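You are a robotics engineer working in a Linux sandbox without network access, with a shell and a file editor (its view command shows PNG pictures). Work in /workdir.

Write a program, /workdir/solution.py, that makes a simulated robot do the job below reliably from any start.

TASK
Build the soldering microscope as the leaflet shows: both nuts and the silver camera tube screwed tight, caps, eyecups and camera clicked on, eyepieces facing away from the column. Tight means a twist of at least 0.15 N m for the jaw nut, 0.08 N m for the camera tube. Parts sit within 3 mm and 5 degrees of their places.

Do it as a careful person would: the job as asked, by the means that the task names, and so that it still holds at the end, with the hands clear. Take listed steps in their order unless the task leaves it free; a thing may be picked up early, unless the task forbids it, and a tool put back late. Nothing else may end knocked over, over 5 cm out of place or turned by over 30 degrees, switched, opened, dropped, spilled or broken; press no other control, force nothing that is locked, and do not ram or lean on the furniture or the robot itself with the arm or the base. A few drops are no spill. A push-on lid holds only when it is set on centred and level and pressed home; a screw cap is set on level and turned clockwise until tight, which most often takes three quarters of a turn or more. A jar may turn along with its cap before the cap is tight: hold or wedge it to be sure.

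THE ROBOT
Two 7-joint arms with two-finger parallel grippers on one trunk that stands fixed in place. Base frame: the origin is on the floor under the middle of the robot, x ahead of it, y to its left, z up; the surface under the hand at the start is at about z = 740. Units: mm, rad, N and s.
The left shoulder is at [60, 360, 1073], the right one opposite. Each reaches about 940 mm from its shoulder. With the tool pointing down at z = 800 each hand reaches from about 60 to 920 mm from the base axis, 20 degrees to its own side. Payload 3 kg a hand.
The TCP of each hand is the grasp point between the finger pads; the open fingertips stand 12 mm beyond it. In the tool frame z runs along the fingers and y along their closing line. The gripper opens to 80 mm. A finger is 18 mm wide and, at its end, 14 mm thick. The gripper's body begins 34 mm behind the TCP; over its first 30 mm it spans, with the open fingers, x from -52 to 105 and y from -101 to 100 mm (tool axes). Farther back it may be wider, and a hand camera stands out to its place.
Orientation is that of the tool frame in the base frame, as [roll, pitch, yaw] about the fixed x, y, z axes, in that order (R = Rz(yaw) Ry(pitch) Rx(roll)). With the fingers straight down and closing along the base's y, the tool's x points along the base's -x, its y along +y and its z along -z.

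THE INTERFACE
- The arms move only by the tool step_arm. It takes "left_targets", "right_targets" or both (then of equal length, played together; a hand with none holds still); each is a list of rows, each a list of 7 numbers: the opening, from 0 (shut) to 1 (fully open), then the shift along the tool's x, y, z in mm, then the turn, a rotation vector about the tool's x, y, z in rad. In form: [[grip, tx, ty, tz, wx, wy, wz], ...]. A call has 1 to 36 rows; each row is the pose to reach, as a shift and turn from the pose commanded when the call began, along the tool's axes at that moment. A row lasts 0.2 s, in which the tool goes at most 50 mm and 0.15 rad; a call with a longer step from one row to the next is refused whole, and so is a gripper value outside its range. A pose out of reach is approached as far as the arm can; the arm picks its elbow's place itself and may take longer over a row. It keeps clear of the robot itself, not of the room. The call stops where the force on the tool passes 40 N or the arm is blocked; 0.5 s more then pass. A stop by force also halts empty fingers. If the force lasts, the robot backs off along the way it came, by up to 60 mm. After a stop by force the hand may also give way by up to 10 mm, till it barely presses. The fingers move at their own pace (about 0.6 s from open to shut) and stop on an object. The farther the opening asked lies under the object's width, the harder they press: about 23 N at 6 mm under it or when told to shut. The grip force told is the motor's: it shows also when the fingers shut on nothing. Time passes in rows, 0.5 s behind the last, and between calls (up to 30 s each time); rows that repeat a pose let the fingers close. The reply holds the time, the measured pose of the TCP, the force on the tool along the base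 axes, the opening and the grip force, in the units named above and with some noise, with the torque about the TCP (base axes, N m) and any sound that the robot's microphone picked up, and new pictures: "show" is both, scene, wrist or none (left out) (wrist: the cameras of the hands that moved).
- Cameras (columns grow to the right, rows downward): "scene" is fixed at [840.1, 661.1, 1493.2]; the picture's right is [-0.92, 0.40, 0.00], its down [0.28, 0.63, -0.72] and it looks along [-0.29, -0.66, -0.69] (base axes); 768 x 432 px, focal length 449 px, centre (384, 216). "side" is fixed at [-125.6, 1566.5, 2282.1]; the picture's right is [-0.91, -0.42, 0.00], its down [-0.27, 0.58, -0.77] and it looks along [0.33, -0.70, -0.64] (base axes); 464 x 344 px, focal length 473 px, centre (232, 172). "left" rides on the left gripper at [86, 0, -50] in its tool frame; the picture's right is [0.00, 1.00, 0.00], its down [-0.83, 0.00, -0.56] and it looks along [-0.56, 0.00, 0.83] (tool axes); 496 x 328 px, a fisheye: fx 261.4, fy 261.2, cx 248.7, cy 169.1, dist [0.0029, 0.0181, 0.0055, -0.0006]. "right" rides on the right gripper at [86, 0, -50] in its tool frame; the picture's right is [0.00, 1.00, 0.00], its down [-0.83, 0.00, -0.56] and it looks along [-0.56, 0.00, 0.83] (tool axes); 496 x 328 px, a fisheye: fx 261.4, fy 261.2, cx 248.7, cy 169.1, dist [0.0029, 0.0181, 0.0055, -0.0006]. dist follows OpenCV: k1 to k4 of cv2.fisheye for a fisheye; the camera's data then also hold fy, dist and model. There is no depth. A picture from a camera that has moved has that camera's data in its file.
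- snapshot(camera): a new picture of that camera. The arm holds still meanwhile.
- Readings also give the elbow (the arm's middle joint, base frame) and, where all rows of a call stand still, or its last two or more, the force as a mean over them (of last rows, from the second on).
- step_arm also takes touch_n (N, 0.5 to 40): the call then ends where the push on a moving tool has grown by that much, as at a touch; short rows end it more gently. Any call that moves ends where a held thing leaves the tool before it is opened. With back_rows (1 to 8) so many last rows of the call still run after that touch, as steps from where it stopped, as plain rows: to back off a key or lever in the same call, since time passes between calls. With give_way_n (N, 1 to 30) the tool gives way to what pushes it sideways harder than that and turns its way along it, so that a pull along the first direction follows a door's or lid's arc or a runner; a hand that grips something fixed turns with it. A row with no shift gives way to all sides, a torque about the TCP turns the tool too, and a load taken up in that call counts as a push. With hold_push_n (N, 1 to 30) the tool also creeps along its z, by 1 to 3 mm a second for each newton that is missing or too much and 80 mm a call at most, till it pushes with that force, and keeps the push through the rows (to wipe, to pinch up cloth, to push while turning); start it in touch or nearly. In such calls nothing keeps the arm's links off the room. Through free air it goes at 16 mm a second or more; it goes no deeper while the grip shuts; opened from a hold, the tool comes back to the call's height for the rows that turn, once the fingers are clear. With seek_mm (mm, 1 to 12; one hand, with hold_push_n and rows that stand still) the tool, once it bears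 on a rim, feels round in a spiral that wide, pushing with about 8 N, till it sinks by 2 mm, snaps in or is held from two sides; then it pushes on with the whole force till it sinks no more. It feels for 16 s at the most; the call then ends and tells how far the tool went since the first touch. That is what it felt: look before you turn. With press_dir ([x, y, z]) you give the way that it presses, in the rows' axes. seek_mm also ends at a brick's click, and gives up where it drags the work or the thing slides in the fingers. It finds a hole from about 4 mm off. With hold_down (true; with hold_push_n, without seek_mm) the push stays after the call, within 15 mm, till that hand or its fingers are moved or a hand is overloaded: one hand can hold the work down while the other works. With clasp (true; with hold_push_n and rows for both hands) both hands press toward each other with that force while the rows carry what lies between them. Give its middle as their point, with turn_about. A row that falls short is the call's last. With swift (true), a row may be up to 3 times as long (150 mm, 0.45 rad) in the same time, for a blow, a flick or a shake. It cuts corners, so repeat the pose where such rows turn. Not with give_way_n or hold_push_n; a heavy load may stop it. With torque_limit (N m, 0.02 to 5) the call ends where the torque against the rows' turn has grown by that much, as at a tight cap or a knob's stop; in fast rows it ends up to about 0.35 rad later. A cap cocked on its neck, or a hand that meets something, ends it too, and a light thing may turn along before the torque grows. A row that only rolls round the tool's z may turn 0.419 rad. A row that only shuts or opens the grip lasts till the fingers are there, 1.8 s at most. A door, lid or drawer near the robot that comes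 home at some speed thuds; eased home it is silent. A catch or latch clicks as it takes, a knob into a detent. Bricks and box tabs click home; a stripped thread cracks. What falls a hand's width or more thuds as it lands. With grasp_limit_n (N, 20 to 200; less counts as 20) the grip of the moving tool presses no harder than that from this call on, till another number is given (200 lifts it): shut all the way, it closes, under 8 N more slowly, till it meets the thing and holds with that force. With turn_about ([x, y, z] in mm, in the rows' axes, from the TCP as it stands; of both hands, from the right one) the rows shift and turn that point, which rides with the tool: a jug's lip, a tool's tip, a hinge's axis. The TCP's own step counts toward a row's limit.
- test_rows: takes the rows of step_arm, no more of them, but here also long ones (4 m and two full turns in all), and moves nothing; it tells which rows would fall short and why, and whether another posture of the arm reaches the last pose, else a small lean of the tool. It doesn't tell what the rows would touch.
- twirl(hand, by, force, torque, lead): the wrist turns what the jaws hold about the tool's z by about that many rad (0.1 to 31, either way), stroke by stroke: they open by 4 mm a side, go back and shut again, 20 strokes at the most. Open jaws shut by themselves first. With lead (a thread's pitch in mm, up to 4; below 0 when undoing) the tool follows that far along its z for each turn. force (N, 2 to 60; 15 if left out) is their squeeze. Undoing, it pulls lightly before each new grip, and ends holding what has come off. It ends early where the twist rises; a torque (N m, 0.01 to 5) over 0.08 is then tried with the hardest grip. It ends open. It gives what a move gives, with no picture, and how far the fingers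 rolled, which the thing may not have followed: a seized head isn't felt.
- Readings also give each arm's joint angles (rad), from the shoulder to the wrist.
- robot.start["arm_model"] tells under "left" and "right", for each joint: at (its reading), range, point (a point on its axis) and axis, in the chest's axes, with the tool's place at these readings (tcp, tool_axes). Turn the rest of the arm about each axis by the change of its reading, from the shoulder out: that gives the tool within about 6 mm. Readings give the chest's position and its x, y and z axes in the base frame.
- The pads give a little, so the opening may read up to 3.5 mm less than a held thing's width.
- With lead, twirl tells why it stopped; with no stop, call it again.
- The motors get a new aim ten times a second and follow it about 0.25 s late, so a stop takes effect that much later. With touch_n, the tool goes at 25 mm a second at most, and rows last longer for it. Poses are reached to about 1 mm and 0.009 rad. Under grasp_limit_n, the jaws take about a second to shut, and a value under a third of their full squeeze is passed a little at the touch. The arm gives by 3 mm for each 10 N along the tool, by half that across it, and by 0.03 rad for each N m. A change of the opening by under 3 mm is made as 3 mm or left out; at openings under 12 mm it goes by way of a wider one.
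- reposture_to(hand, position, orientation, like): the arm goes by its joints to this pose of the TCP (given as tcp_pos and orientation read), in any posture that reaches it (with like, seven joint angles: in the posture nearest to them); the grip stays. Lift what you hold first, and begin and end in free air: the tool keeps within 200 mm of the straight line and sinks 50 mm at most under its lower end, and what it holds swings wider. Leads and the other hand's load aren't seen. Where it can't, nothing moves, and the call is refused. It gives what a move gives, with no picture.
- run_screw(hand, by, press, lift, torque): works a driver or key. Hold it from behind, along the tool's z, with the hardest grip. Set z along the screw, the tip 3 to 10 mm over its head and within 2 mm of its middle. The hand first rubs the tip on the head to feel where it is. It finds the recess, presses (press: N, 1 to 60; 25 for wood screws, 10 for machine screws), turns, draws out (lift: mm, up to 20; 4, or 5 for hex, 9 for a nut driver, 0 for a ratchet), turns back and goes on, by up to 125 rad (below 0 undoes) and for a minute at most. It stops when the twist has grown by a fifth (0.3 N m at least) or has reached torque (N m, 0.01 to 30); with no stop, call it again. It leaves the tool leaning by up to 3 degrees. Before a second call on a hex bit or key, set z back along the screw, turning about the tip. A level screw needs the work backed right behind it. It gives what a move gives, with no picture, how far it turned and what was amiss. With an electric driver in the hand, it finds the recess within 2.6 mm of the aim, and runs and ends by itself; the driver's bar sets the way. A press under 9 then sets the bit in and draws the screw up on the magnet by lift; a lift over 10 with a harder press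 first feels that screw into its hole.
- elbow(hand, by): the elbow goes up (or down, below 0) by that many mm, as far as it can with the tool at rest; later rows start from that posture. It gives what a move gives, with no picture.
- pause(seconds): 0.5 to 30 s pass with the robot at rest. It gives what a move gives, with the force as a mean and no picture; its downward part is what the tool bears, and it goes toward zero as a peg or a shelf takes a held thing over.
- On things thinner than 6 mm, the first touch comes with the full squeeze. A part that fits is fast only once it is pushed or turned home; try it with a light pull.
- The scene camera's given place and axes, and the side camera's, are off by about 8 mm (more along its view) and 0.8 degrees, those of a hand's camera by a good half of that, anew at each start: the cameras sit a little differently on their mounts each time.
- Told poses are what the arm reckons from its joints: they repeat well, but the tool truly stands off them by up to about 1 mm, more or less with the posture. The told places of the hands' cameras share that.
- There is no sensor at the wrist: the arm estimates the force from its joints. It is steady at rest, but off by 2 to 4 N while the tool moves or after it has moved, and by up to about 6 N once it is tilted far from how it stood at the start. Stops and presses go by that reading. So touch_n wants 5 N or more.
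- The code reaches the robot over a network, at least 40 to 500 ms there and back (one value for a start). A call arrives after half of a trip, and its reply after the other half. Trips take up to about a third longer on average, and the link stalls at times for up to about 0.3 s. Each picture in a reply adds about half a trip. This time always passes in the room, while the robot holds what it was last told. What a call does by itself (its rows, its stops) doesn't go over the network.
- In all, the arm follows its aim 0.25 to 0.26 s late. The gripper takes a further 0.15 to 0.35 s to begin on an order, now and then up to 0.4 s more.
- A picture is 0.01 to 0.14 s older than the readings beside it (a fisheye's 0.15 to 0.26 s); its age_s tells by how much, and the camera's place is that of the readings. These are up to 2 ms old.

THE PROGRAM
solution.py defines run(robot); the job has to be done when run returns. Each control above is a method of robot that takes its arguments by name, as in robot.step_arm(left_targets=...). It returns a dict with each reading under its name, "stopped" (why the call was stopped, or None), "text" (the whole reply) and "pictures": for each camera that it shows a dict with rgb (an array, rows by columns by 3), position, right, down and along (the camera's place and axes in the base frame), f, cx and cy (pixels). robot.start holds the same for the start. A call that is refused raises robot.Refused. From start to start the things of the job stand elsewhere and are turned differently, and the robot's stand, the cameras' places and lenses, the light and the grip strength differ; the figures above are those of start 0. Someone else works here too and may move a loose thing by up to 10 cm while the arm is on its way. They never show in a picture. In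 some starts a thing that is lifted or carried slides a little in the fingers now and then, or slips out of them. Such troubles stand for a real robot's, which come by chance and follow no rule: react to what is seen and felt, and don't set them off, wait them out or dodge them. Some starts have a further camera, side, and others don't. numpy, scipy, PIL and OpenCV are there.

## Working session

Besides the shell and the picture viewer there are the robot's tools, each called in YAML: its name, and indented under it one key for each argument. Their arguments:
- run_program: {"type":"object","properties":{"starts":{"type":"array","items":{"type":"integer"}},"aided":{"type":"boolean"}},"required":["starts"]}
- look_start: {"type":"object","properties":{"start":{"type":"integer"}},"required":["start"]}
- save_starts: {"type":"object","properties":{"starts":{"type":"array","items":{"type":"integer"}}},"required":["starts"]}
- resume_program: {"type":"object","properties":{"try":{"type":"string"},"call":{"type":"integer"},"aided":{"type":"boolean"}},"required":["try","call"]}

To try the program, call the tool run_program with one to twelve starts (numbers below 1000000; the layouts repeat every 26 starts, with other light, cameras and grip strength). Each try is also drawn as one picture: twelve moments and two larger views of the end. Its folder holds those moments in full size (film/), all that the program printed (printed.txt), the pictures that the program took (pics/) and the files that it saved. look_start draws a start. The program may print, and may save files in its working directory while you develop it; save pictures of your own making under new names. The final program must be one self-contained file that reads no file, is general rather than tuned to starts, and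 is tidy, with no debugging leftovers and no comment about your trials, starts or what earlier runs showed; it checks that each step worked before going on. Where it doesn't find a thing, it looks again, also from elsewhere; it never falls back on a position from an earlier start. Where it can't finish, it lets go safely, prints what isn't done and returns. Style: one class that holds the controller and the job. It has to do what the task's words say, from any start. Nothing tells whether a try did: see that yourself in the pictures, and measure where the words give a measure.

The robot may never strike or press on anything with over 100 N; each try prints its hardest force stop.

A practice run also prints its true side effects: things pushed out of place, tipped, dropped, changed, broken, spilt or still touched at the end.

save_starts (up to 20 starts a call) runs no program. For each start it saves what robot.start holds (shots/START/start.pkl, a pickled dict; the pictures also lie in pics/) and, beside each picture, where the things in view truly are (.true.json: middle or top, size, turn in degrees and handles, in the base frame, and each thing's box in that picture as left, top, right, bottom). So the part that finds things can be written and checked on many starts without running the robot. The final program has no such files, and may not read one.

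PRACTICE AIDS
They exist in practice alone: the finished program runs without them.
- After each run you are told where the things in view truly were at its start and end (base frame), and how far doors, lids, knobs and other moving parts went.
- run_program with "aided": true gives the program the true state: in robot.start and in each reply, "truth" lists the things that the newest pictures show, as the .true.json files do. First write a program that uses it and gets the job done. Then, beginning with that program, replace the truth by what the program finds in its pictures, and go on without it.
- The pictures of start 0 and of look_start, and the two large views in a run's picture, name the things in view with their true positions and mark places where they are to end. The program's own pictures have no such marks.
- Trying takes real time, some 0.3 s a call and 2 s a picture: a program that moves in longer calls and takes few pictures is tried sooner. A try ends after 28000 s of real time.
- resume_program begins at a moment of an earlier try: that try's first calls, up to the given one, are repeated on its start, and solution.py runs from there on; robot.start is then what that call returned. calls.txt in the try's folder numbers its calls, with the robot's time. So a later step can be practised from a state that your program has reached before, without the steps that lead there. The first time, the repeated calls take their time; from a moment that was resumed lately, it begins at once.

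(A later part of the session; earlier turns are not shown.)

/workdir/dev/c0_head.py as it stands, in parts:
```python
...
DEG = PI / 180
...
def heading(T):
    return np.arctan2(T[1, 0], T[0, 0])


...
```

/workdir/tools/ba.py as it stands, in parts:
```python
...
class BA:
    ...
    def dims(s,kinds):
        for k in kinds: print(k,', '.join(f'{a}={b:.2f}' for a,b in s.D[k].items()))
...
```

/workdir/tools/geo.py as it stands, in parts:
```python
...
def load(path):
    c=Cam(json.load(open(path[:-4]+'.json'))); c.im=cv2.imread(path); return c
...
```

```bash
cd /workdir; cat dev/c3_view.py dev/c4_hand.py dev/dims.py dev/lib0.py tools/core.py
```

```text
# ---------------------------------------------------------------- pictures

def camera_pose(picture):
    T = np.eye(4)
    u, _, vt = np.linalg.svd(np.array([picture["right"], picture["down"], picture["along"]], float).T)
    T[:3, :3], T[:3, 3] = u @ vt, picture["position"]
    return T


def make_view(picture, T, hand=None, blockers=None):
    """A picture with its camera's pose, and the solids that rode with that camera."""
    rgb = np.asarray(picture["rgb"], np.float32)
    return SimpleNamespace(
        image=cv2.GaussianBlur(rgb, (0, 0), 0.6), T=T, hand=hand,
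        blockers=join() if blockers is None else blockers,
        focal=np.array([picture["f"], picture.get("fy", picture["f"])], float),
        centre=np.array([picture["cx"], picture["cy"]], float), lens=picture.get("dist"))


def lens_gain(lens, angle):
    t = angle * angle
    return 1 + t * (lens[0] + t * (lens[1] + t * (lens[2] + t * lens[3])))


def project(view, points):
    """The pixels at which points of the base frame appear."""
    q = (points - view.T[:3, 3]) @ view.T[:3, :3]
    if view.lens is None:
        scale = 1 / np.maximum(q[..., 2], 1e-3)
    else:
        radius = np.hypot(q[..., 0], q[..., 1]) + 1e-9
        angle = np.minimum(np.arctan2(radius, q[..., 2]), 1.5)
        scale = angle * lens_gain(view.lens, angle) / radius
    return q[..., :2] * scale[..., None] * view.focal + view.centre


def pixel_rays(view, pixels):
    """The directions in the base frame along which pixels look."""
    flat = (pixels - view.centre) / view.focal
    if view.lens is None:
        return unit(np.concatenate([flat, np.ones_like(flat[..., :1])], -1)) @ view.T[:3, :3].T
    radius = np.linalg.norm(flat, axis=-1, keepdims=True) + 1e-9
    angle = radius
    for _ in range(5):
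        angle = radius / lens_gain(view.lens, angle)
    return np.concatenate([flat / radius * np.sin(angle), np.cos(angle)], -1) @ view.T[:3, :3].T


def in_picture(view, pixels, margin=3):
    size = np.array(view.image.shape[1::-1])
    return ((pixels > margin) & (pixels < size - 1 - margin)).all(-1)


def sample(image, pixels):
    flat = pixels.reshape(len(pixels), -1, 2).astype(np.float32)
    values = cv2.remap(image, flat, None, cv2.INTER_LINEAR, borderMode=cv2.BORDER_REPLICATE)
    return values.reshape(pixels.shape[:-1] + image.shape[2:])


def visible_edges(view, solids, others, pitch=3.5):
    """The edge points that the view should show clearly, with the colour step across each."""
    eye = view.T[:3, 3]
    spacing = pitch * np.linalg.norm(solids["T"][:, :3, 3].mean(0) - eye) / view.focal[0]
    points, tangents, source = edge_points(solids, eye, spacing)
    scene = join(solids, others, view.blockers)
    pixels = project(view, points)
    way = project(view, points + 0.2 * tangents) - pixels
    far = np.linalg.norm(points - eye, axis=1)
    keep = in_picture(view, pixels, 5) & (np.linalg.norm(way, axis=1) > 0.06 * view.focal[0] / far)
    keep[keep] = cast(scene, eye, unit(points[keep] - eye))[0] > far[keep] - 1.0
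    points, pixels, far, source = points[keep], pixels[keep], far[keep], source[keep]
    across = unit(way[keep])[:, ::-1] * [1, -1]
    probes = pixels[:, None] + across[:, None] * np.array([-2.6, -0.5, 0.5, 2.6])[:, None]
    colour, vague, depth = shade(scene, eye, pixel_rays(view, probes.reshape(-1, 2)))
    colour, vague, depth = colour.reshape(-1, 4, 3), vague.reshape(-1, 4), depth.reshape(-1, 4)
    steps = np.linalg.norm(np.diff(colour, axis=1), axis=2)
    unsure = vague[:, 1] | vague[:, 2]
    jump = abs(depth[:, 1] - depth[:, 2]) > 4
    contrast = np.where(unsure & (jump | (steps[:, 1] > 0.05)), np.maximum(steps[:, 1], 0.3), steps[:, 1])
    trust = np.clip(contrast / 0.6, 0, 1) * np.clip(1.3 - steps[:, ::2].max(1) / (contrast + 1e-6), 0, 1)
    trust = np.where(jump & (contrast < 0.15), 0.12, trust)
    trust *= np.where(jump | (points[:, 2] > TABLE_Z + 1.5), 1.0, 0.3)
    keep = (trust > 0.1) & (depth.min(1) > far - 25)
    step = unit(colour[:, 2] - colour[:, 1]) * (steps[:, 1] > np.where(unsure, 0.9, 0.3))[:, None]
    return SimpleNamespace(points=points[keep], pixels=pixels[keep], across=across[keep],
                           step=step[keep], trust=trust[keep], source=source[keep])


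def edge_strength(change, level, step):
    """How clearly a change of colour shows an expected step (of any kind, if that is zero)."""
    size = np.where(step.any(-1), dot(change, step), 0.8 * np.sqrt(dot(change, change)))
    return np.maximum(size, 0) / (0.05 * level + 3.0)


def find_edges(view, edges, reach):
    """Notes the three clearest colour steps across each edge point: their offsets and strengths."""
    offsets = np.arange(-reach - 1, reach + 1.1, 0.5)
    along = edges.across[:, ::-1] * [1, -1]
    line = edges.pixels[:, None] + edges.across[:, None] * offsets[:, None]
    profile = sum(sample(view.image, line + k * along[:, None]) for k in (-1.1, 0, 1.1)) / 3
    level = profile.mean((1, 2))[:, None]
    strength = edge_strength(profile[:, 2:] - profile[:, :-2], level, edges.step[:, None])
    strength = ndimage.gaussian_filter1d(strength, 0.8, axis=1)
    before, mid, after = strength[:, :-2], strength[:, 1:-1], strength[:, 2:]
    peaks = np.where((mid > before) & (mid >= after), mid, 0)
    spot = offsets[2:-2] + 0.25 * (before - after) / np.minimum(before - 2 * mid + after, -1e-9)
    top = np.argsort(-peaks, axis=1)[:, :3]
    edges.strength = np.take_along_axis(peaks, top, 1)
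    edges.offset = np.where(edges.strength > 0, np.take_along_axis(spot, top, 1), 99.0)


def match_edges(view, edges, points, width):
    """Each point's miss in pixels, its weight, and its change for a shift of the point."""
    pixels = project(view, points)
    slope = np.stack([dot(project(view, points + 0.1 * e) - pixels, edges.across) * 10
                      for e in np.eye(3)], 1)
    misses = edges.offset - dot(pixels - edges.pixels, edges.across)[:, None]
    clear = edges.strength ** 2 / (edges.strength ** 2 + 1)
    weights = clear * edges.strength / (edges.strength.max(1, keepdims=True) + 1e-6)
    weights = weights / (1 + (misses / width) ** 2) ** 2
    best = weights.argmax(1)[:, None]
    return (np.take_along_axis(misses, best, 1)[:, 0],
            np.take_along_axis(weights, best, 1)[:, 0] * edges.trust, slope)


def hand_solids(opening):
    """The gripper in its tool frame, as it stands in the way of its own camera."""
    parts = [solid("unknown", (42, 204), -105, -34)]
    for side in (-1, 1):
        parts += [solid("unknown", (19, 16), -8, 12.5, pose(0, side * (opening / 2 + 7))),
                  solid("unknown", (22, 24), -34, -7, pose(0, side * (opening / 2 + 16)))]
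    return join(*parts)

# offline: part models with named dimensions, for fitting
D0=dict(
 base=dict(L=240,W=170,h=15,sx=85,sw=44,sh=70,hole=22.5,px=-25,py=66,pr=3,ph=24),
 holder=dict(L=154,W=52,h=11,bw=22,bh=17,p0=31.5,p1=57,pw=35,ph=19,r0=20,rw=38.5,rh=23,sx=44,sr=3,sh=35,hx=66,hr=3.3),
 board=dict(L=62,W=34,h=1.6,sl=23,sw=33.6,sh=4),
 tray=dict(L=60,W=58,h=3,rx=18,rw=6,rl=52,rh=12),
 jaw=dict(back=11.5,top=11,nose=20.5,W=34,h=10,nh=2,hr=3.5),
 nut=dict(r=12,h=14,hr=3),
 column=dict(w=20,h=198.5,tw=17,th=200),
 block=dict(w=60,h=30,hole=22),
 sleeve=dict(r=18.5,h=70,hr=14.6),
 arm=dict(bw=42,bh=58,hole=22.5,m0=-58,mw=38,mh=44,mz=0,n0=-80,nw=26,nh=18,rx=-110,ro=34,ri=27,rh=14,kx=-40,kz=25,kr=14,k0=22,k1=36),
 cap=dict(w=28,h=16),
 ring=dict(r0=25,h0=27,r1=29.5,h1=37,ri=21.5),
 lens=dict(r0=19.5,h0=17,r1=26,h1=29,ri=17,red0=19,red1=21),
 camera=dict(r=22,h=28,r2=20,h2=30,rt=16),
 cup=dict(r0=16,h0=12,r1=18,h1=18,ri=15,ri0=13),
 eyepiece=dict(r0=11.5,h0=18,r1=15,h1=40,r2=13.5,h2=47,rg=10),
 tube=dict(r=13,h=33,ri=9,nr=7,nh=39),
 head=dict(r0=16,h0=18,r1=27,h1=68,z0=42,z1=54,rb=27.5,b0=-20,b1=40,bw=48,bz=68,bh=102,sx=20,sr=7,sh=107,
           tx=-44,ty=31,tz=113,tilt=40,tr=15,ti=12,tl=22,cr=17,cl=55),
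 stand=dict(r=38,h=22,ri=18),
)
def MODEL(name,d):
    d=SimpleNamespace(**d); S=solid
    if name=='base': return join(S('cream',(d.L,d.W),0,d.h),S('cream',(d.sw,d.sw),d.h,d.sh,pose(d.sx),(d.hole,d.hole)),*[S('metal',d.pr,d.h,d.ph,pose(d.px,s*d.py)) for s in(-1,1)])
    if name=='holder': return join(S('blue',(d.L,d.W),0,d.h),S('blue',(2*d.p0,d.bw),d.h,d.bh),*[x for s in(-1,1) for x in (
        S('blue',(d.p1-d.p0,d.pw),d.h,d.ph,pose(s*(d.p0+d.p1)/2)),S('metal',d.sr,d.ph,d.sh,pose(s*d.sx)),S('black',d.hr,d.h,d.h+0.1,pose(s*d.hx)),
        *[S('blue',(d.p1-d.r0,(d.rw-d.pw)/2),d.h,d.rh,pose(s*(d.p1+d.r0)/2,t*(d.rw+d.pw)/4)) for t in(-1,1)])])
    if name=='board': return join(S('green',(d.L,d.W),0,d.h),S('metal',(d.sl,d.sw),d.h,d.sh))
    if name=='tray': return join(S('cyan',(d.L,d.W),0,d.h),*[S('cyan',(d.rw,d.rl),d.h,d.rh,pose(s*d.rx)) for s in(-1,1)])
    if name=='jaw':
        a=np.arctan2(d.h-d.nh,d.nose-d.top); l=np.hypot(d.h-d.nh,d.nose-d.top)
        return join(S('metal',(d.back+d.top,d.W),0,d.h,pose((d.top-d.back)/2)),S('metal',(l,d.W),-0.5,0,pose((d.top+d.nose)/2,0,(d.h+d.nh)/2,pitch=a)),S('black',d.hr,d.h,d.h+0.1))
    if name=='nut': return S('black',d.r,0,d.h,bore=d.hr)
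    if name=='column': return join(S('metal',(d.w,d.w),0,d.h))
    if name=='block': return S('foam',(d.w,d.w),0,d.h,bore=(d.hole,d.hole))
    if name=='sleeve': return S('black',d.r,0,d.h,bore=d.hr)
    if name=='arm': return join(S('cream',(d.bw,d.bw),0,d.bh,bore=(d.hole,d.hole)),S('cream',(-d.bw/2-d.m0,d.mw),d.mz,d.mh,pose((d.m0-d.bw/2)/2)),S('cream',(d.m0-d.n0,d.nw),0,d.nh,pose((d.m0+d.n0)/2)),
        S('cream',d.ro,0,d.rh,pose(d.rx),d.ri),*[S('black',d.kr,d.k0,d.k1,pose(d.kx,0,d.kz,roll=s*PI/2)) for s in(-1,1)])
    if name=='cap': return S('black',(d.w,d.w),0,d.h)
    if name=='ring': return join(S('white',d.r0,0,d.h0,bore=d.ri),S('white',d.r1,d.h0,d.h1,bore=d.ri))
    if name=='lens': return join(S('black',d.r0,0,d.h0),S('black',d.r1,d.h0,d.h1,bore=d.ri),S('red',d.r1+0.05,d.red0,d.red1,bore=d.r1-1))
    if name=='camera': return join(S('red',d.r,0,d.h),S('red',d.r2,d.h,d.h2),S('black',d.rt,d.h2,d.h2+0.2))
    if name=='cup': return join(S('black',d.r0,0,d.h0,bore=d.ri0),S('black',d.r1,d.h0,d.h1,bore=d.ri))
    if name=='eyepiece': return join(S('metal',d.r0,0,d.h0),S('black',d.r1,d.h0,d.h1),S('black',d.r2,d.h1,d.h2),S('glass',d.rg,d.h2,d.h2+0.2))
    if name=='tube': return join(S('metal',d.r,0,d.h),S('black',d.ri,-0.2,0),S('black',d.nr,d.h,d.nh))
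    if name=='head':
        t=[pose(d.tx,s*d.ty,d.tz,pitch=-d.tilt*DEG) for s in(-1,1)]
        return join(S('black',d.r0,0,d.h0),S('cream',d.r1,d.h0,d.h1),S('black',d.rb,d.z0,d.z1),S('cream',(d.b1-d.b0,d.bw),d.bz,d.bh,pose((d.b0+d.b1)/2)),S('metal',d.sr,d.bh,d.sh,pose(d.sx)),
            *[S('black',d.tr,-d.tl,0,T,d.ti) for T in t],*[S('cream',d.cr,-d.cl,-d.tl,T) for T in t])
    if name=='stand': return S('foam',d.r,0,d.h,bore=d.ri)
import numpy as np, cv2, time, os, json, pickle
from scipy.spatial.transform import Rotation as Rot
def Rz(a): return Rot.from_rotvec([0,0,a]).as_matrix()
def Ry(a): return Rot.from_rotvec([0,a,0]).as_matrix()
def Rx(a): return Rot.from_rotvec([a,0,0]).as_matrix()
DOWN=np.diag([-1.,1,-1])
def look_R(along,down):
    a=np.array(along,float); a/=np.linalg.norm(a); d=np.array(down,float); d-=a*(a@d); d/=np.linalg.norm(d)
    z=0.8275*a-0.5615*d; x=-0.5615*a-0.8275*d
    z/=np.linalg.norm(z); x/=np.linalg.norm(x)
    return np.stack([x,np.cross(z,x),z],1)
class H:
    def __init__(s,robot):
        s.r=robot; s.last=robot.start; s.cmd={}; s.g={}
        for h in ('left','right'):
            s.cmd[h]=s.meas(h); s.g[h]=min(1,s.last[h+'_grip_width']/80)
    def meas(s,h):
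        return np.array(s.last[h+'_tcp_pos'],float),Rot.from_euler('xyz',s.last[h+'_orientation']).as_matrix()
    def go(s,h,p=None,R=None,g=None,step=40,ang=0.13,hold=0,**kw):
        p0,R0=s.cmd[h]
        p=p0 if p is None else np.array(p,float); R=R0 if R is None else R
        if g is not None: s.g[h]=g
        while True:
            p0,R0=s.cmd[h]
            t=R0.T@(p-p0); w=Rot.from_matrix(R0.T@R).as_rotvec()
            n=max(1,int(np.ceil(max(np.linalg.norm(t)/step,np.linalg.norm(w)/ang))))
            m=min(n,36-hold)
            rows=[[s.g[h],*(t*k/n),*(w*k/n)] for k in range(1,m+1)]
            if m==n: rows+=[rows[-1]]*hold
            rows=[[float(x) for x in r] for r in rows]
            s.last=s.r.step_arm(**{h+'_targets':rows},**kw)
            if s.last['stopped']:
                print('stopped',s.last['stopped']); s.cmd[h]=s.meas(h); return s.last
            s.cmd[h]=(p0+R0@t*m/n,R0@Rot.from_rotvec(w*m/n).as_matrix())
            if 'out of reach' in s.last['text'] or np.linalg.norm(s.meas(h)[0]-s.cmd[h][0])>5:
                print('short',[l for l in s.last['text'].split('\n') if 'reach' in l or 'command' in l]); s.cmd[h]=s.meas(h); return s.last
            if m==n: return s.last
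    def err(s,h):
        p,R=s.meas(h); return np.round(p-s.cmd[h][0],2),np.round(Rot.from_matrix(R@s.cmd[h][1].T).as_rotvec(),4)
    def camto(s,h,c,along,down,**kw):
        R=look_R(along,down); return s.go(h,np.array(c)-R@[86,0,-50],R,**kw)
import glob,pickle,json,sys,time,os
for f in sorted(glob.glob('/workdir/dev/c[0-8]_*.py')): exec(compile(open(f).read(),f,'exec'))
np.set_printoptions(precision=2,suppress=True,linewidth=170)
def overlay(view,solids,others,centre,half,s,edges=None,gain=1.0,all_=False,label=''):
    u=project(view,np.array(centre,float))
    M=np.array([[s,0,s*(half-u[0])],[0,s,s*(half-u[1])]])
    o=cv2.warpAffine(view.image[...,::-1],M,(int(2*half*s),)*2,flags=cv2.INTER_CUBIC)
    o=(255*np.clip(o*gain/np.percentile(view.image,97),0,1)**0.8).astype(np.uint8).copy()
    if solids is not None and len(solids):
        eye=view.T[:3,3]
        if all_:
            P,_,_=edge_points(solids,eye,1.5); k=cast(join(solids,others,view.blockers),eye,unit(P-eye))[0]>np.linalg.norm(P-eye,axis=1)-1; uv=project(view,P[k])
        else: uv=visible_edges(view,solids,others).pixels
        for p in uv: cv2.circle(o,tuple(np.round(((p-u+half)*s)*16).astype(int).tolist()),10,(0,255,0),-1,cv2.LINE_AA,4)
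    o=cv2.rotate(o,cv2.ROTATE_180)
    cv2.putText(o,label,(2,14),cv2.FONT_HERSHEY_SIMPLEX,0.5,(0,255,255),1)
    return o
def grid(ims,cols,out):
    ims=list(ims)
    while len(ims)%cols: ims.append(ims[0]*0)
    cv2.imwrite(out,np.vstack([np.hstack(ims[i:i+cols]) for i in range(0,len(ims),cols)]))
```

```bash
cd /workdir; cat tools/ba.py; python -c "
import pickle
d=pickle.load(open('/tmp/ba2.pkl','rb'))
print(type(d)); print(d if not isinstance(d,dict) else d.keys())
" | head -50; ls runs runs/006_start3 | head -50; cat dev/e4.py
```

```text
# offline bundle adjustment of dims, poses and hand-eye
exec(open('/workdir/tools/core.py').read()); exec(open('/workdir/dev/dims.py').read())
import copy
from scipy.sparse import lil_matrix
def truth_things(start):
    out=[]
    for t in json.load(open(f'/workdir/shots/{start}/pics/000_scene.true.json'))['things']:
        x,y,z=t['centre']; a=t['yaw']*DEG; T=pose(x,y,740,a); n=t['name']
        m={'microscope base':[('base',pose(yaw=PI/2))],'board holder':[('holder',pose())],'phone circuit board':[('board',pose(z=12)),('tray',pose())],
           'holder jaw':[('jaw',pose(4.4,yaw=PI))],'square column':[('column',pose(z=5)),('block',pose())],'height sleeve':[('sleeve',pose())],
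           'focus arm':[('arm',pose(yaw=PI/2)@pose(61.5))],'ring light':[('ring',pose())],'objective lens':[('lens',pose())],
           'microscope head':[('head',pose(yaw=PI/2)@pose(8,0,4)),('stand',pose(yaw=PI/2)@pose(8))],'eyepiece':[('eyepiece',pose())],'jaw nut':[('nut',pose())],'column cap':[('cap',pose())]}[n]
        out+=[SimpleNamespace(kind=k,T=T@o) for k,o in m]
    return out
def load_views(run,ids=None):
    vs=[]
    for f in sorted(glob.glob(f'/workdir/runs/{run}/v*.pkl')):
        k=int(f[-7:-4])
        if ids is not None and k not in ids: continue
        r,h,name,t=pickle.load(open(f,'rb')); p=r['pictures'][h]
        tool=np.eye(4); tool[:3,:3]=Rotation.from_euler('xyz',r[h+'_orientation']).as_matrix(); tool[:3,3]=r[h+'_tcp_pos']
        v=make_view(p,camera_pose(p),h,placed(hand_solids(r[h+'_grip_width']),tool)); v.told=v.T.copy(); v.k=k; v.name=name; v.tool=tool; v.off=np.zeros(6); v.run=run; v.t=t
        vs.append(v)
    return vs
TABLE=solid('bench',(3000,3000),700,740,drawn=False)
class BA:
    def __init__(s): s.D=copy.deepcopy(D0); s.views=[]; s.things=[]; s.he={}; s.wo={}
    def add(s,run,start,ids=None,extra=()):
        vs=load_views(run,ids); s.views+=vs
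        for t in truth_things(start)+[SimpleNamespace(kind=k,T=T) for k,T in extra]: t.run=run; s.things.append(t)
        for v in vs: s.he.setdefault((run,v.hand),np.zeros(6)); s.wo.setdefault((run,v.hand,'w'),np.zeros(3))
    def sync(s):
        for v in s.views: v.T=shifted(v.told,v.off[:3]+s.wo[v.run,v.hand,'w'])@from_twist(s.he[v.run,v.hand]+np.r_[0,0,0,v.off[3:]])
    def sol(s,t): return placed(MODEL(t.kind,s.D[t.kind]),t.T)
    def others(s,t): return join(TABLE,*[s.sol(o) for o in s.things if o is not t and o.run==t.run])
    def step(s,kinds,free,reach,width,maxd=330,sig=1.0,iters=3,voff=0.25,fixhe=False):
        s.sync(); obs=[]
        for t in s.things:
            if t.kind not in kinds: continue
            so=s.sol(t); ot=s.others(t)
            for v in s.views:
                c=so['T'][:,:3,3].mean(0)
                if v.run!=t.run or np.linalg.norm(c-v.T[:3,3])>maxd or not in_picture(v,project(v,c),-40): continue
                e=visible_edges(v,so,ot)
                if len(e.points)<5: continue
                find_edges(v,e,reach); obs.append((t,v,e))
        def pts(t,e,d):
            m=MODEL(t.kind,d); k=e.source[:,3].astype(int); sc=m['half'][k].copy(); b=e.source[:,4]>0; sc[b,:2]=m['bore'][k][b]
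            return apply(t.T,np.einsum('nij,nj->ni',m['T'][k,:3,:3],e.source[:,:3]*sc)+m['T'][k,:3,3])
        idx={}; n=0; pri=[]
        def reg(key,sg):
            nonlocal n
            if key not in idx: idx[key]=n; n+=len(sg); pri.extend(sg)
            return idx[key]
        for key in s.he: reg(key,[1e-3]*3+[1e-6]*3 if fixhe else [5]*3+[0.01]*3)
        for key in s.wo: reg(key,[0.5,0.5,0.7])
        for v in s.views: reg(id(v),[voff]*3+[0.0006]*3)
        for t,v,e in obs:
            reg(id(t),[5,5,0.2,0.3 if t.kind in('tube',) else 1e-4] if t.kind!='tube' else [5,5,0.2,1.0])
            if t.kind in free:
                for k in s.D[t.kind]: reg((t.kind,k),[1e-3 if k in FIX.get(t.kind,()) else sig])
        for it in range(iters):
            s.sync(); H=np.diag(1/np.array(pri)**2); g=np.zeros(n); st={}
            for key,h in s.he.items():
                if not fixhe: g[idx[key]:idx[key]+6]-=h/np.array(pri[idx[key]:idx[key]+6])**2
            for v in s.views: g[idx[id(v)]:idx[id(v)]+6]-=v.off/np.array(pri[idx[id(v)]:idx[id(v)]+6])**2
            for key,h in s.wo.items(): g[idx[key]:idx[key]+3]-=h/np.array([0.5,0.5,0.7])**2
            for t,v,e in obs:
                P=pts(t,e,s.D[t.kind]); r,w,sl=match_edges(v,e,P,width)
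                q=apply(inverse(v.T),P); gc=sl@v.T[:3,:3]; Jc=-np.c_[gc,np.cross(q,gc)]
                rel=P-t.T[:3,3]
                J=[-sl,Jc,-sl,Jc[:,3:],sl[:,:2],np.cross(rel,sl)[:,2:],sl[:,2:]]; I=[*range(idx[v.run,v.hand,'w'],idx[v.run,v.hand,'w']+3),*range(idx[v.run,v.hand],idx[v.run,v.hand]+6),*range(idx[id(v)],idx[id(v)]+6),*range(idx[id(t)],idx[id(t)]+4)]
                if t.kind in free:
                    for k in s.D[t.kind]:
                        J.append(dot(pts(t,e,{**s.D[t.kind],k:s.D[t.kind][k]+0.01})-P,sl)[:,None]*100); I.append(idx[t.kind,k])
                J=np.hstack(J); W=w/0.6**2
                H[np.ix_(I,I)]+=J.T@(J*W[:,None]); g[I]+=J.T@(W*r)
                a=st.setdefault(t.kind,np.zeros(3)); a+=[(w*r*r).sum(),w.sum(),e.trust.sum()]
            x=np.linalg.solve(H,g)
            for key in s.he: s.he[key]+=x[idx[key]:idx[key]+6]
            for key in s.wo: s.wo[key]+=x[idx[key]:idx[key]+3]
            for v in s.views: v.off+=x[idx[id(v)]:idx[id(v)]+6]
            for t in s.things:
                if id(t) in idx:
                    d=x[idx[id(t)]:idx[id(t)]+4]; p=t.T[:3,3]+[d[0],d[1],d[3]]; t.T=pose(yaw=d[2])@t.T; t.T[:3,3]=p
            for kind in free:
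                for k in s.D[kind]:
                    if (kind,k) in idx: s.D[kind][k]+=x[idx[kind,k]]
        s.sync(); s.st={k:(round(float(np.sqrt(a[0]/a[1])),2),round(float(a[1]/a[2]),2)) for k,a in st.items()}
    def show(s,kind,run,ids,half,sc,nth=0):
        ts=[t for t in s.things if t.kind in kind.split('+') and t.run==run]
        out=[]
        for v in s.views:
            if v.run==run and v.k in ids:
                t=min([t for t in ts if t.kind==kind.split('+')[0]],key=lambda t:np.linalg.norm(t.T[:2,3]-v.t[:2]))
                so=join(s.sol(t),*[s.sol(o) for o in ts if o.kind!=t.kind])
                out.append(overlay(v,so,TABLE,s.sol(t)['T'][:,:3,3].mean(0) if kind[:4] not in('base','colu') else v.t,half,sc,all_=True,label=f'{v.k}'))
        return out
    def dims(s,kinds):
        for k in kinds: print(k,', '.join(f'{a}={b:.2f}' for a,b in s.D[k].items()))
FIX={}
runs:
003_start0
004_start0
005_start19
006_start3

runs/006_start3:
calls.txt
film
film.png
pics
printed.txt
solution.py
v000.pkl
v001.pkl
v002.pkl
v003.pkl
v004.pkl
v005.pkl
v006.pkl
v007.pkl
v008.pkl
v009.pkl
def run(robot):
    m=H(robot); np.set_printoptions(precision=2,suppress=True,linewidth=160)
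    arms={h:read_arm(robot.start['arm_model'][h],robot.start['chest position']) for h in HANDS}
    def best(h,T):
        a=arms[h]; Q=arm_postures(a,T); P,A,_=arm_links(a,Q)
        mar=np.minimum(Q-a.limits[:,0],a.limits[:,1]-Q)
        c=abs(A[:,3,2])**2*3+(np.maximum(0.5-mar,0)**2).sum(1)*10+0.05*(Q[:,[2,4]]**2).sum(1)+(P[:,3,2]<P[:,4,2]-100)*3
        return Q[c.argmin()]
    def rep(h,T):
        q=best(h,T); t0=time.time(); c0=m.last['clock']
        try:
            m.last=robot.reposture_to(hand=h,position=T[:3,3].tolist(),orientation=Rotation.from_matrix(T[:3,:3]).as_euler('xyz').tolist(),like=q.tolist())
        except robot.Refused as e:
            print('refused',e); return
        m.cmd[h]=(T[:3,3],T[:3,:3])
        print('REP',h,T[:3,3],q,'->',np.array(m.last[h+'_joint angles'])-q,m.err(h),round(m.last['clock']-c0,1),round(time.time()-t0,2),m.last['stopped'])
    def show(h,tag): print('  ',tag,np.array(m.last[h+'_joint angles']),m.last[h+'_elbow'],m.err(h),m.last['clock'])
    m.go('left',[400,380,1080])
    first=True
    for h,(x,y,yaw,tilt) in [('right',v) for v in [(400,-300,0,0),(350,-200,1.0,0),(600,0,-1.2,0),(450,0,0,0.7),(700,-50,1.5,0),(330,-380,1.5,0),(500,-100,2.5,0)]]:
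        T=pose(x,y,1100,yaw,-tilt)@TOOL_DOWN
        rep(h,T)
        if first: print(m.last['text'][-600:]); print(robot.test_rows(right_targets=[[1,0,0,100,0,0,0],[1,-600,0,100,0,0,0]])); first=False
        m.go(h,hold=2); show(h,'stay')
        m.go(h,[x,y,1040]); show(h,'down')
        m.go(h,[x,y,1000]); show(h,'down')
        m.go(h,[x+0.5,y,1000]); show(h,'nudge')
        m.go(h,[x+0.5,y+0.5,1000]); show(h,'nudge')
        m.go(h,[x,y,1100]); show(h,'up')
    k=[0]
    def save(r,h,name,t):
        pickle.dump((dict(r),h,name,np.array(t,float)),open(f'v{k[0]:03d}.pkl','wb')); k[0]+=1
    R=look_R([0,1,0.0],[0,0,1]); T=np.eye(4); T[:3,:3]=R; T[:3,3]=np.array([560,-130,1120])-R@[86,0,-50]
    rep('right',T)
    for yaw,g in ((0,1),(90,1),(-90,1),(45,0.4),(-90,0)):
        rep('left',pose(560,130,1080,yaw*DEG)@TOOL_DOWN)
        r=m.go('left',g=g,hold=5,show='wrist'); save(r,'left','fingers',[560,130,1080])
        r=robot.snapshot(camera='right'); r={**m.last,**r}; save(r,'right','hand',[560,130,1130])
    print(robot.snapshot(camera='right').keys())Traceback (most recent call last):
  File "<string>", line 3, in <module>
    d=pickle.load(open('/tmp/ba2.pkl','rb'))
AttributeError: Can't get attribute 'BA' on <module '__main__' (<class '_frozen_importlib.BuiltinImporter'>)>
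```

View /workdir/start0/pics/000_scene.png

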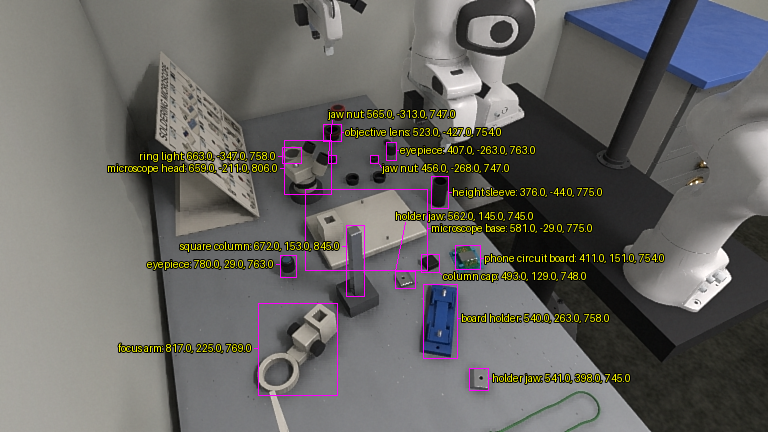

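```bash
cd /workdir; ls view pics | head -60; cat shots/0/pics/*scene*.true.json | head -120
```

```text
pics:

view:
a.png
b.png
c.png
l0.png
l1.png
l2.png
{"time_s": 0.0, "things": [{"name": "microscope base", "centre": [581.0, -29.0, 775.0], "size": [170.0, 240.0, 70.0], "yaw": -87.0, "tilt": 0, "foot_top_z": [740.0, 810.0], "box": [305, 189, 427, 270]}, {"name": "board holder", "centre": [540.0, 263.0, 758.0], "size": [154.0, 52.0, 36.0], "yaw": 55.0, "tilt": 0, "foot_top_z": [740.0, 776.0], "box": [423, 284, 457, 358]}, {"name": "phone circuit board", "centre": [411.0, 151.0, 754.0], "size": [62.0, 34.0, 4.0], "yaw": -99.0, "tilt": 0, "foot_top_z": [752.0, 756.0], "box": [455, 245, 480, 269]}, {"name": "holder jaw", "centre": [541.0, 398.0, 745.0], "size": [32.0, 34.0, 10.0], "yaw": 149.0, "tilt": 0, "foot_top_z": [740.0, 750.0], "box": [469, 368, 488, 390]}, {"name": "holder jaw", "centre": [562.0, 145.0, 745.0], "size": [32.0, 34.0, 10.0], "yaw": -2.0, "tilt": 0, "foot_top_z": [740.0, 750.0], "box": [395, 271, 415, 288]}, {"name": "square column", "centre": [672.0, 153.0, 845.0], "size": [20.0, 20.0, 200.0], "yaw": -84.0, "tilt": 0, "foot_top_z": [745.0, 945.0], "box": [346, 225, 364, 296]}, {"name": "height sleeve", "centre": [376.0, -44.0, 775.0], "size": [37.0, 37.0, 70.0], "yaw": -113.0, "tilt": 0, "foot_top_z": [740.0, 810.0], "box": [431, 176, 448, 208]}, {"name": "focus arm", "centre": [817.0, 225.0, 769.0], "size": [72.0, 165.0, 58.0], "yaw": 118.0, "tilt": 0, "foot_top_z": [740.0, 798.0], "box": [258, 303, 337, 395]}, {"name": "ring light", "centre": [663.0, -347.0, 758.0], "size": [59.0, 59.0, 37.0], "yaw": -34.0, "tilt": 0, "foot_top_z": [740.0, 777.0], "box": [282, 147, 301, 163]}, {"name": "objective lens", "centre": [523.0, -427.0, 754.0], "size": [52.0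, 52.0, 29.0], "yaw": -87.0, "tilt": 0, "foot_top_z": [740.0, 769.0], "box": [323, 124, 341, 141]}, {"name": "microscope head", "centre": [659.0, -211.0, 806.0], "size": [96.0, 98.0, 124.0], "yaw": -75.0, "tilt": 0, "foot_top_z": [744.0, 868.0], "box": [284, 140, 331, 194]}, {"name": "eyepiece", "centre": [780.0, 29.0, 763.0], "size": [30.0, 30.0, 47.0], "yaw": -21.0, "tilt": 0, "foot_top_z": [740.0, 787.0], "box": [280, 255, 296, 277]}, {"name": "eyepiece", "centre": [407.0, -263.0, 763.0], "size": [30.0, 30.0, 47.0], "yaw": -179.0, "tilt": 0, "foot_top_z": [740.0, 787.0], "box": [386, 142, 396, 160]}, {"name": "jaw nut", "centre": [565.0, -313.0, 747.0], "size": [24.0, 24.0, 14.0], "yaw": 55.0, "tilt": 0, "foot_top_z": [740.0, 754.0], "box": [328, 155, 336, 163]}, {"name": "jaw nut", "centre": [456.0, -268.0, 747.0], "size": [24.0, 24.0, 14.0], "yaw": -110.0, "tilt": 0, "foot_top_z": [740.0, 754.0], "box": [370, 155, 378, 163]}, {"name": "column cap", "centre": [493.0, 129.0, 748.0], "size": [28.0, 28.0, 16.0], "yaw": 97.0, "tilt": 0, "foot_top_z": [740.0, 756.0], "box": [421, 254, 439, 272]}]}
```

```bash
cd /workdir; cp /tmp/ba2.pkl /workdir/dev/ba2.pkl; python -c "
exec(open('tools/ba.py').read())
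b=pickle.load(open('/tmp/ba2.pkl','rb'))
b.dims(b.D.keys())
for v in b.views: print(v.run,v.k,v.hand,v.name,v.t, end=' | ')
print(b.he,b.wo)
for t in b.things: print(t.run,t.kind,t.T[:3,3],round(heading(t.T)/DEG,1))
"; ls /workdir/view /tmp/*.py /tmp/*.png 2>/dev/null
```

```text
base L=240.00, W=170.00, h=17.04, sx=85.22, sw=44.29, sh=70.00, hole=21.24, px=-25.00, py=68.13, pr=2.77, ph=27.67
holder L=153.64, W=51.60, h=11.89, bw=22.02, bh=17.77, p0=31.75, p1=59.75, pw=34.68, ph=19.74, r0=21.16, rw=41.95, rh=21.36, sx=47.00, sr=2.96, sh=35.38, hx=67.94, hr=3.22
board L=61.72, W=33.82, h=1.76, sl=24.01, sw=34.08, sh=4.11
tray L=61.38, W=59.58, h=2.96, rx=19.03, rw=5.33, rl=53.30, rh=11.78
jaw back=12.01, top=11.65, nose=20.08, W=33.91, h=10.00, nh=3.20, hr=3.28
nut r=11.81, h=14.00, hr=2.99
column w=20.02, h=199.50, tw=17.00, th=200.00
block w=63.93, h=34.99, hole=24.48
sleeve r=18.03, h=70.00, hr=14.32
arm bw=40.29, bh=58.00, hole=22.01, m0=-55.64, mw=35.67, mh=43.50, mz=0.61, n0=-80.51, nw=31.82, nh=14.61, rx=-110.25, ro=35.13, ri=27.10, rh=15.86, kx=-39.07, kz=28.01, kr=13.60, k0=21.95, k1=36.05
cap w=27.50, h=16.00
ring r0=26.08, h0=26.19, r1=29.57, h1=37.00, ri=21.18
lens r0=20.11, h0=18.19, r1=25.79, h1=29.00, ri=16.15, red0=21.28, red1=24.40
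camera r=21.72, h=36.04, r2=19.90, h2=38.15, rt=15.82
cup r0=15.86, h0=11.06, r1=18.72, h1=17.82, ri=18.72, ri0=12.98
eyepiece r0=11.21, h0=19.19, r1=14.55, h1=40.01, r2=11.84, h2=46.80, rg=8.82
tube r=13.44, h=34.08, ri=9.25, nr=8.74, nh=40.07
head r0=16.00, h0=22.06, r1=28.04, h1=66.55, z0=35.99, z1=52.11, rb=28.28, b0=-25.01, b1=36.75, bw=50.05, bz=62.91, bh=95.74, sx=19.12, sr=8.88, sh=97.87, tx=-47.54, ty=31.05, tz=116.06, tilt=34.97, tr=14.80, ti=12.79, tl=22.22, cr=17.13, cl=49.01
stand r=41.92, h=23.87, ri=18.00
004_start0 0 right tube [ 385. -327.  750.] | 004_start0 1 right tube [ 385. -327.  750.] | 004_start0 2 right tube [ 385. -327.  750.] | 004_start0 3 right tube [ 385. -327.  750.] | 004_start0 4 right camera [ 478. -522.  760.] | 004_start0 5 right camera [ 478. -522.  760.] | 004_start0 6 right lens [ 523. -427.  760.] | 004_start0 7 right lens [ 523. -427.  760.] | 004_start0 8 right lens [ 523. -427.  760.] | 004_start0 9 right lens [ 523. -427.  760.] | 004_start0 10 right ring [ 663. -347.  765.] | 004_start0 11 right ring [ 663. -347.  765.] | 004_start0 12 right ring [ 663. -347.  765.] | 004_start0 13 right nut [ 456. -268.  750.] | 004_start0 14 right nut [ 456. -268.  750.] | 004_start0 15 right nut [ 456. -268.  750.] | 004_start0 16 right nut [ 456. -268.  750.] | 004_start0 17 right cup [ 481. -188.  750.] | 004_start0 18 right cup [ 481. -188.  750.] | 004_start0 19 right cup [ 481. -188.  750.] | 004_start0 20 right cup [ 481. -188.  750.] | 004_start0 21 right head [ 659. -211.  850.] | 004_start0 22 right head [ 659. -211.  850.] | 004_start0 23 right head [ 659. -211.  850.] | 004_start0 24 right head [ 659. -211.  850.] | 004_start0 25 left sleeve [376. -44. 800.] | 004_start0 26 left sleeve [376. -44. 800.] | 004_start0 27 left sleeve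 [376. -44. 800.] | 004_start0 28 left sleeve [376. -44. 800.] | 004_start0 29 left board [411. 151. 752.] | 004_start0 30 left board [411. 151. 752.] | 004_start0 31 left board [411. 151. 752.] | 004_start0 32 left board [411. 151. 752.] | 004_start0 33 left jaw [541. 398. 745.] | 004_start0 34 left jaw [541. 398. 745.] | 004_start0 35 left jaw [541. 398. 745.] | 004_start0 36 left jaw [541. 398. 745.] | 004_start0 37 left holder [540. 263. 755.] | 004_start0 38 left holder [540. 263. 755.] | 004_start0 39 left holder [540. 263. 755.] | 004_start0 40 left holder [540. 263. 755.] | 004_start0 41 left cap [493. 129. 750.] | 004_start0 42 left cap [493. 129. 750.] | 004_start0 43 left cap [493. 129. 750.] | 004_start0 44 left arm [817. 225. 780.] | 004_start0 46 left arm [817. 225. 780.] | 004_start0 47 left arm [817. 225. 780.] | 005_start19 0 right head [ 626. -156.  816.] | 005_start19 1 right head [ 626. -156.  816.] | 005_start19 2 right head [ 626. -156.  816.] | 005_start19 5 right eyep [ 494. -301.  763.] | 005_start19 9 right base [535.  26. 755.] | 005_start19 10 right base [535.  26. 755.] | 005_start19 11 left socket [625.  26. 800.] | 005_start19 12 left socket [625.  26. 800.] | 005_start19 13 left socket [625.  26. 800.] | 005_start19 14 left socket [625.  26. 800.] | 005_start19 15 left base [535.  26. 755.] | 005_start19 16 left base [535.  26. 755.] | 005_start19 17 left base [535.  26. 755.] | 005_start19 18 left base [535.  26. 755.] | 005_start19 19 left pin [525.  92. 760.] | 005_start19 20 left pin [525.  92. 760.] | 005_start19 21 left column [565. 203. 935.] | 005_start19 22 left column [565. 203. 935.] | 005_start19 23 left column [565. 203. 935.] | 005_start19 24 left column [565. 203. 935.] | 005_start19 25 left block [565. 203. 775.] | 005_start19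 26 left block [565. 203. 775.] | 005_start19 27 left block [565. 203. 775.] | 005_start19 28 left arm [567. 427. 769.] | 005_start19 29 left arm [567. 427. 769.] | 005_start19 30 left arm [567. 427. 769.] | 005_start19 31 left arm [567. 427. 769.] | 005_start19 32 left holder [461. 275. 758.] | 005_start19 33 left holder [461. 275. 758.] | {('004_start0', 'right'): array([ 0.75, -1.77, -5.46,  0.  , -0.  ,  0.  ]), ('004_start0', 'left'): array([-0.4 ,  2.09, -7.62, -0.  ,  0.  , -0.  ]), ('005_start19', 'right'): array([ 7.23,  1.81, -2.65, -0.01, -0.  ,  0.01]), ('005_start19', 'left'): array([-1.17,  1.24,  3.28, -0.  , -0.  , -0.  ])} {('004_start0', 'right', 'w'): array([-0.06,  0.36,  0.88]), ('004_start0', 'left', 'w'): array([ 0.06, -0.36,  0.16]), ('005_start19', 'right', 'w'): array([-0.05,  0.13,  0.36]), ('005_start19', 'left', 'w'): array([ 0.05, -0.13,  0.51])}
004_start0 base [581.63 -28.63 740.  ] 2.8
004_start0 holder [540.82 263.43 740.  ] 55.3
004_start0 board [411.92 151.38 752.  ] -99.2
004_start0 tray [411.99 151.35 740.  ] -99.1
004_start0 jaw [537.67 400.82 740.  ] -31.5
004_start0 jaw [565.96 145.87 740.  ] 177.8
004_start0 column [672.27 153.43 745.  ] -85.1
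004_start0 block [672.23 153.3  740.  ] -84.4
004_start0 sleeve [376.11 -43.22 740.  ] 65.4
004_start0 arm [762.68 196.29 740.  ] -152.0
004_start0 ring [ 663.54 -346.67  740.  ] -76.1
004_start0 lens [ 522.85 -427.01  740.  ] 155.0
004_start0 head [ 670.07 -208.22  744.  ] 15.3
004_start0 stand [ 670.15 -208.31  740.  ] 39.1
004_start0 eyepiece [780.48  29.   740.  ] -158.2
004_start0 eyepiece [ 406.94 -262.65  740.  ] -21.0
004_start0 nut [ 564.98 -313.02  740.  ] 2.4
004_start0 nut [ 456.66 -267.75  740.  ] 155.5
004_start0 cap [492.78 129.73 740.  ] 96.8
004_start0 camera [ 469.56 -521.59  740.  ] -41.7
004_start0 cup [ 475.3  -186.14  740.  ] -100.7
004_start0 cup [ 544.6  -206.11  740.  ] 6.2
004_start0 tube [ 372.82 -345.24  753.46] 53.4
005_start19 base [535.21  25.22 740.  ] -0.0
005_start19 holder [461.26 275.25 740.  ] -77.7
005_start19 board [352.43 141.   752.  ] -84.3
005_start19 tray [352.64 140.84 740.  ] -84.0
005_start19 jaw [328.89 238.98 740.  ] 162.9
005_start19 jaw [433.86 451.76 740.  ] 43.1
005_start19 column [565.67 202.35 745.  ] -59.3
005_start19 block [565.7  202.29 740.  ] -59.0
005_start19 sleeve [737.59 228.32 740.  ] 51.5
005_start19 arm [562.8  364.64 740.  ] -94.6
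005_start19 ring [ 469. -404.  740.] -10.0
005_start19 lens [ 383. -342.  740.] -156.0
005_start19 head [ 636.75 -157.37  744.  ] -6.0
005_start19 stand [ 636.83 -157.53  740.  ] -14.8
005_start19 eyepiece [ 354. -253.  740.] -154.0
005_start19 eyepiece [ 494. -301.  740.] -149.0
005_start19 nut [323.29  24.63 740.  ] 164.1
005_start19 nut [371.16 -49.13 740.  ] 177.7
005_start19 cap [729.31 100.86 740.  ] -36.8
/tmp/b1.py
/tmp/b2.py
/tmp/m.py
/tmp/t.py

/workdir/view:
a.png
b.png
c.png
l0.png
l1.png
l2.png
```

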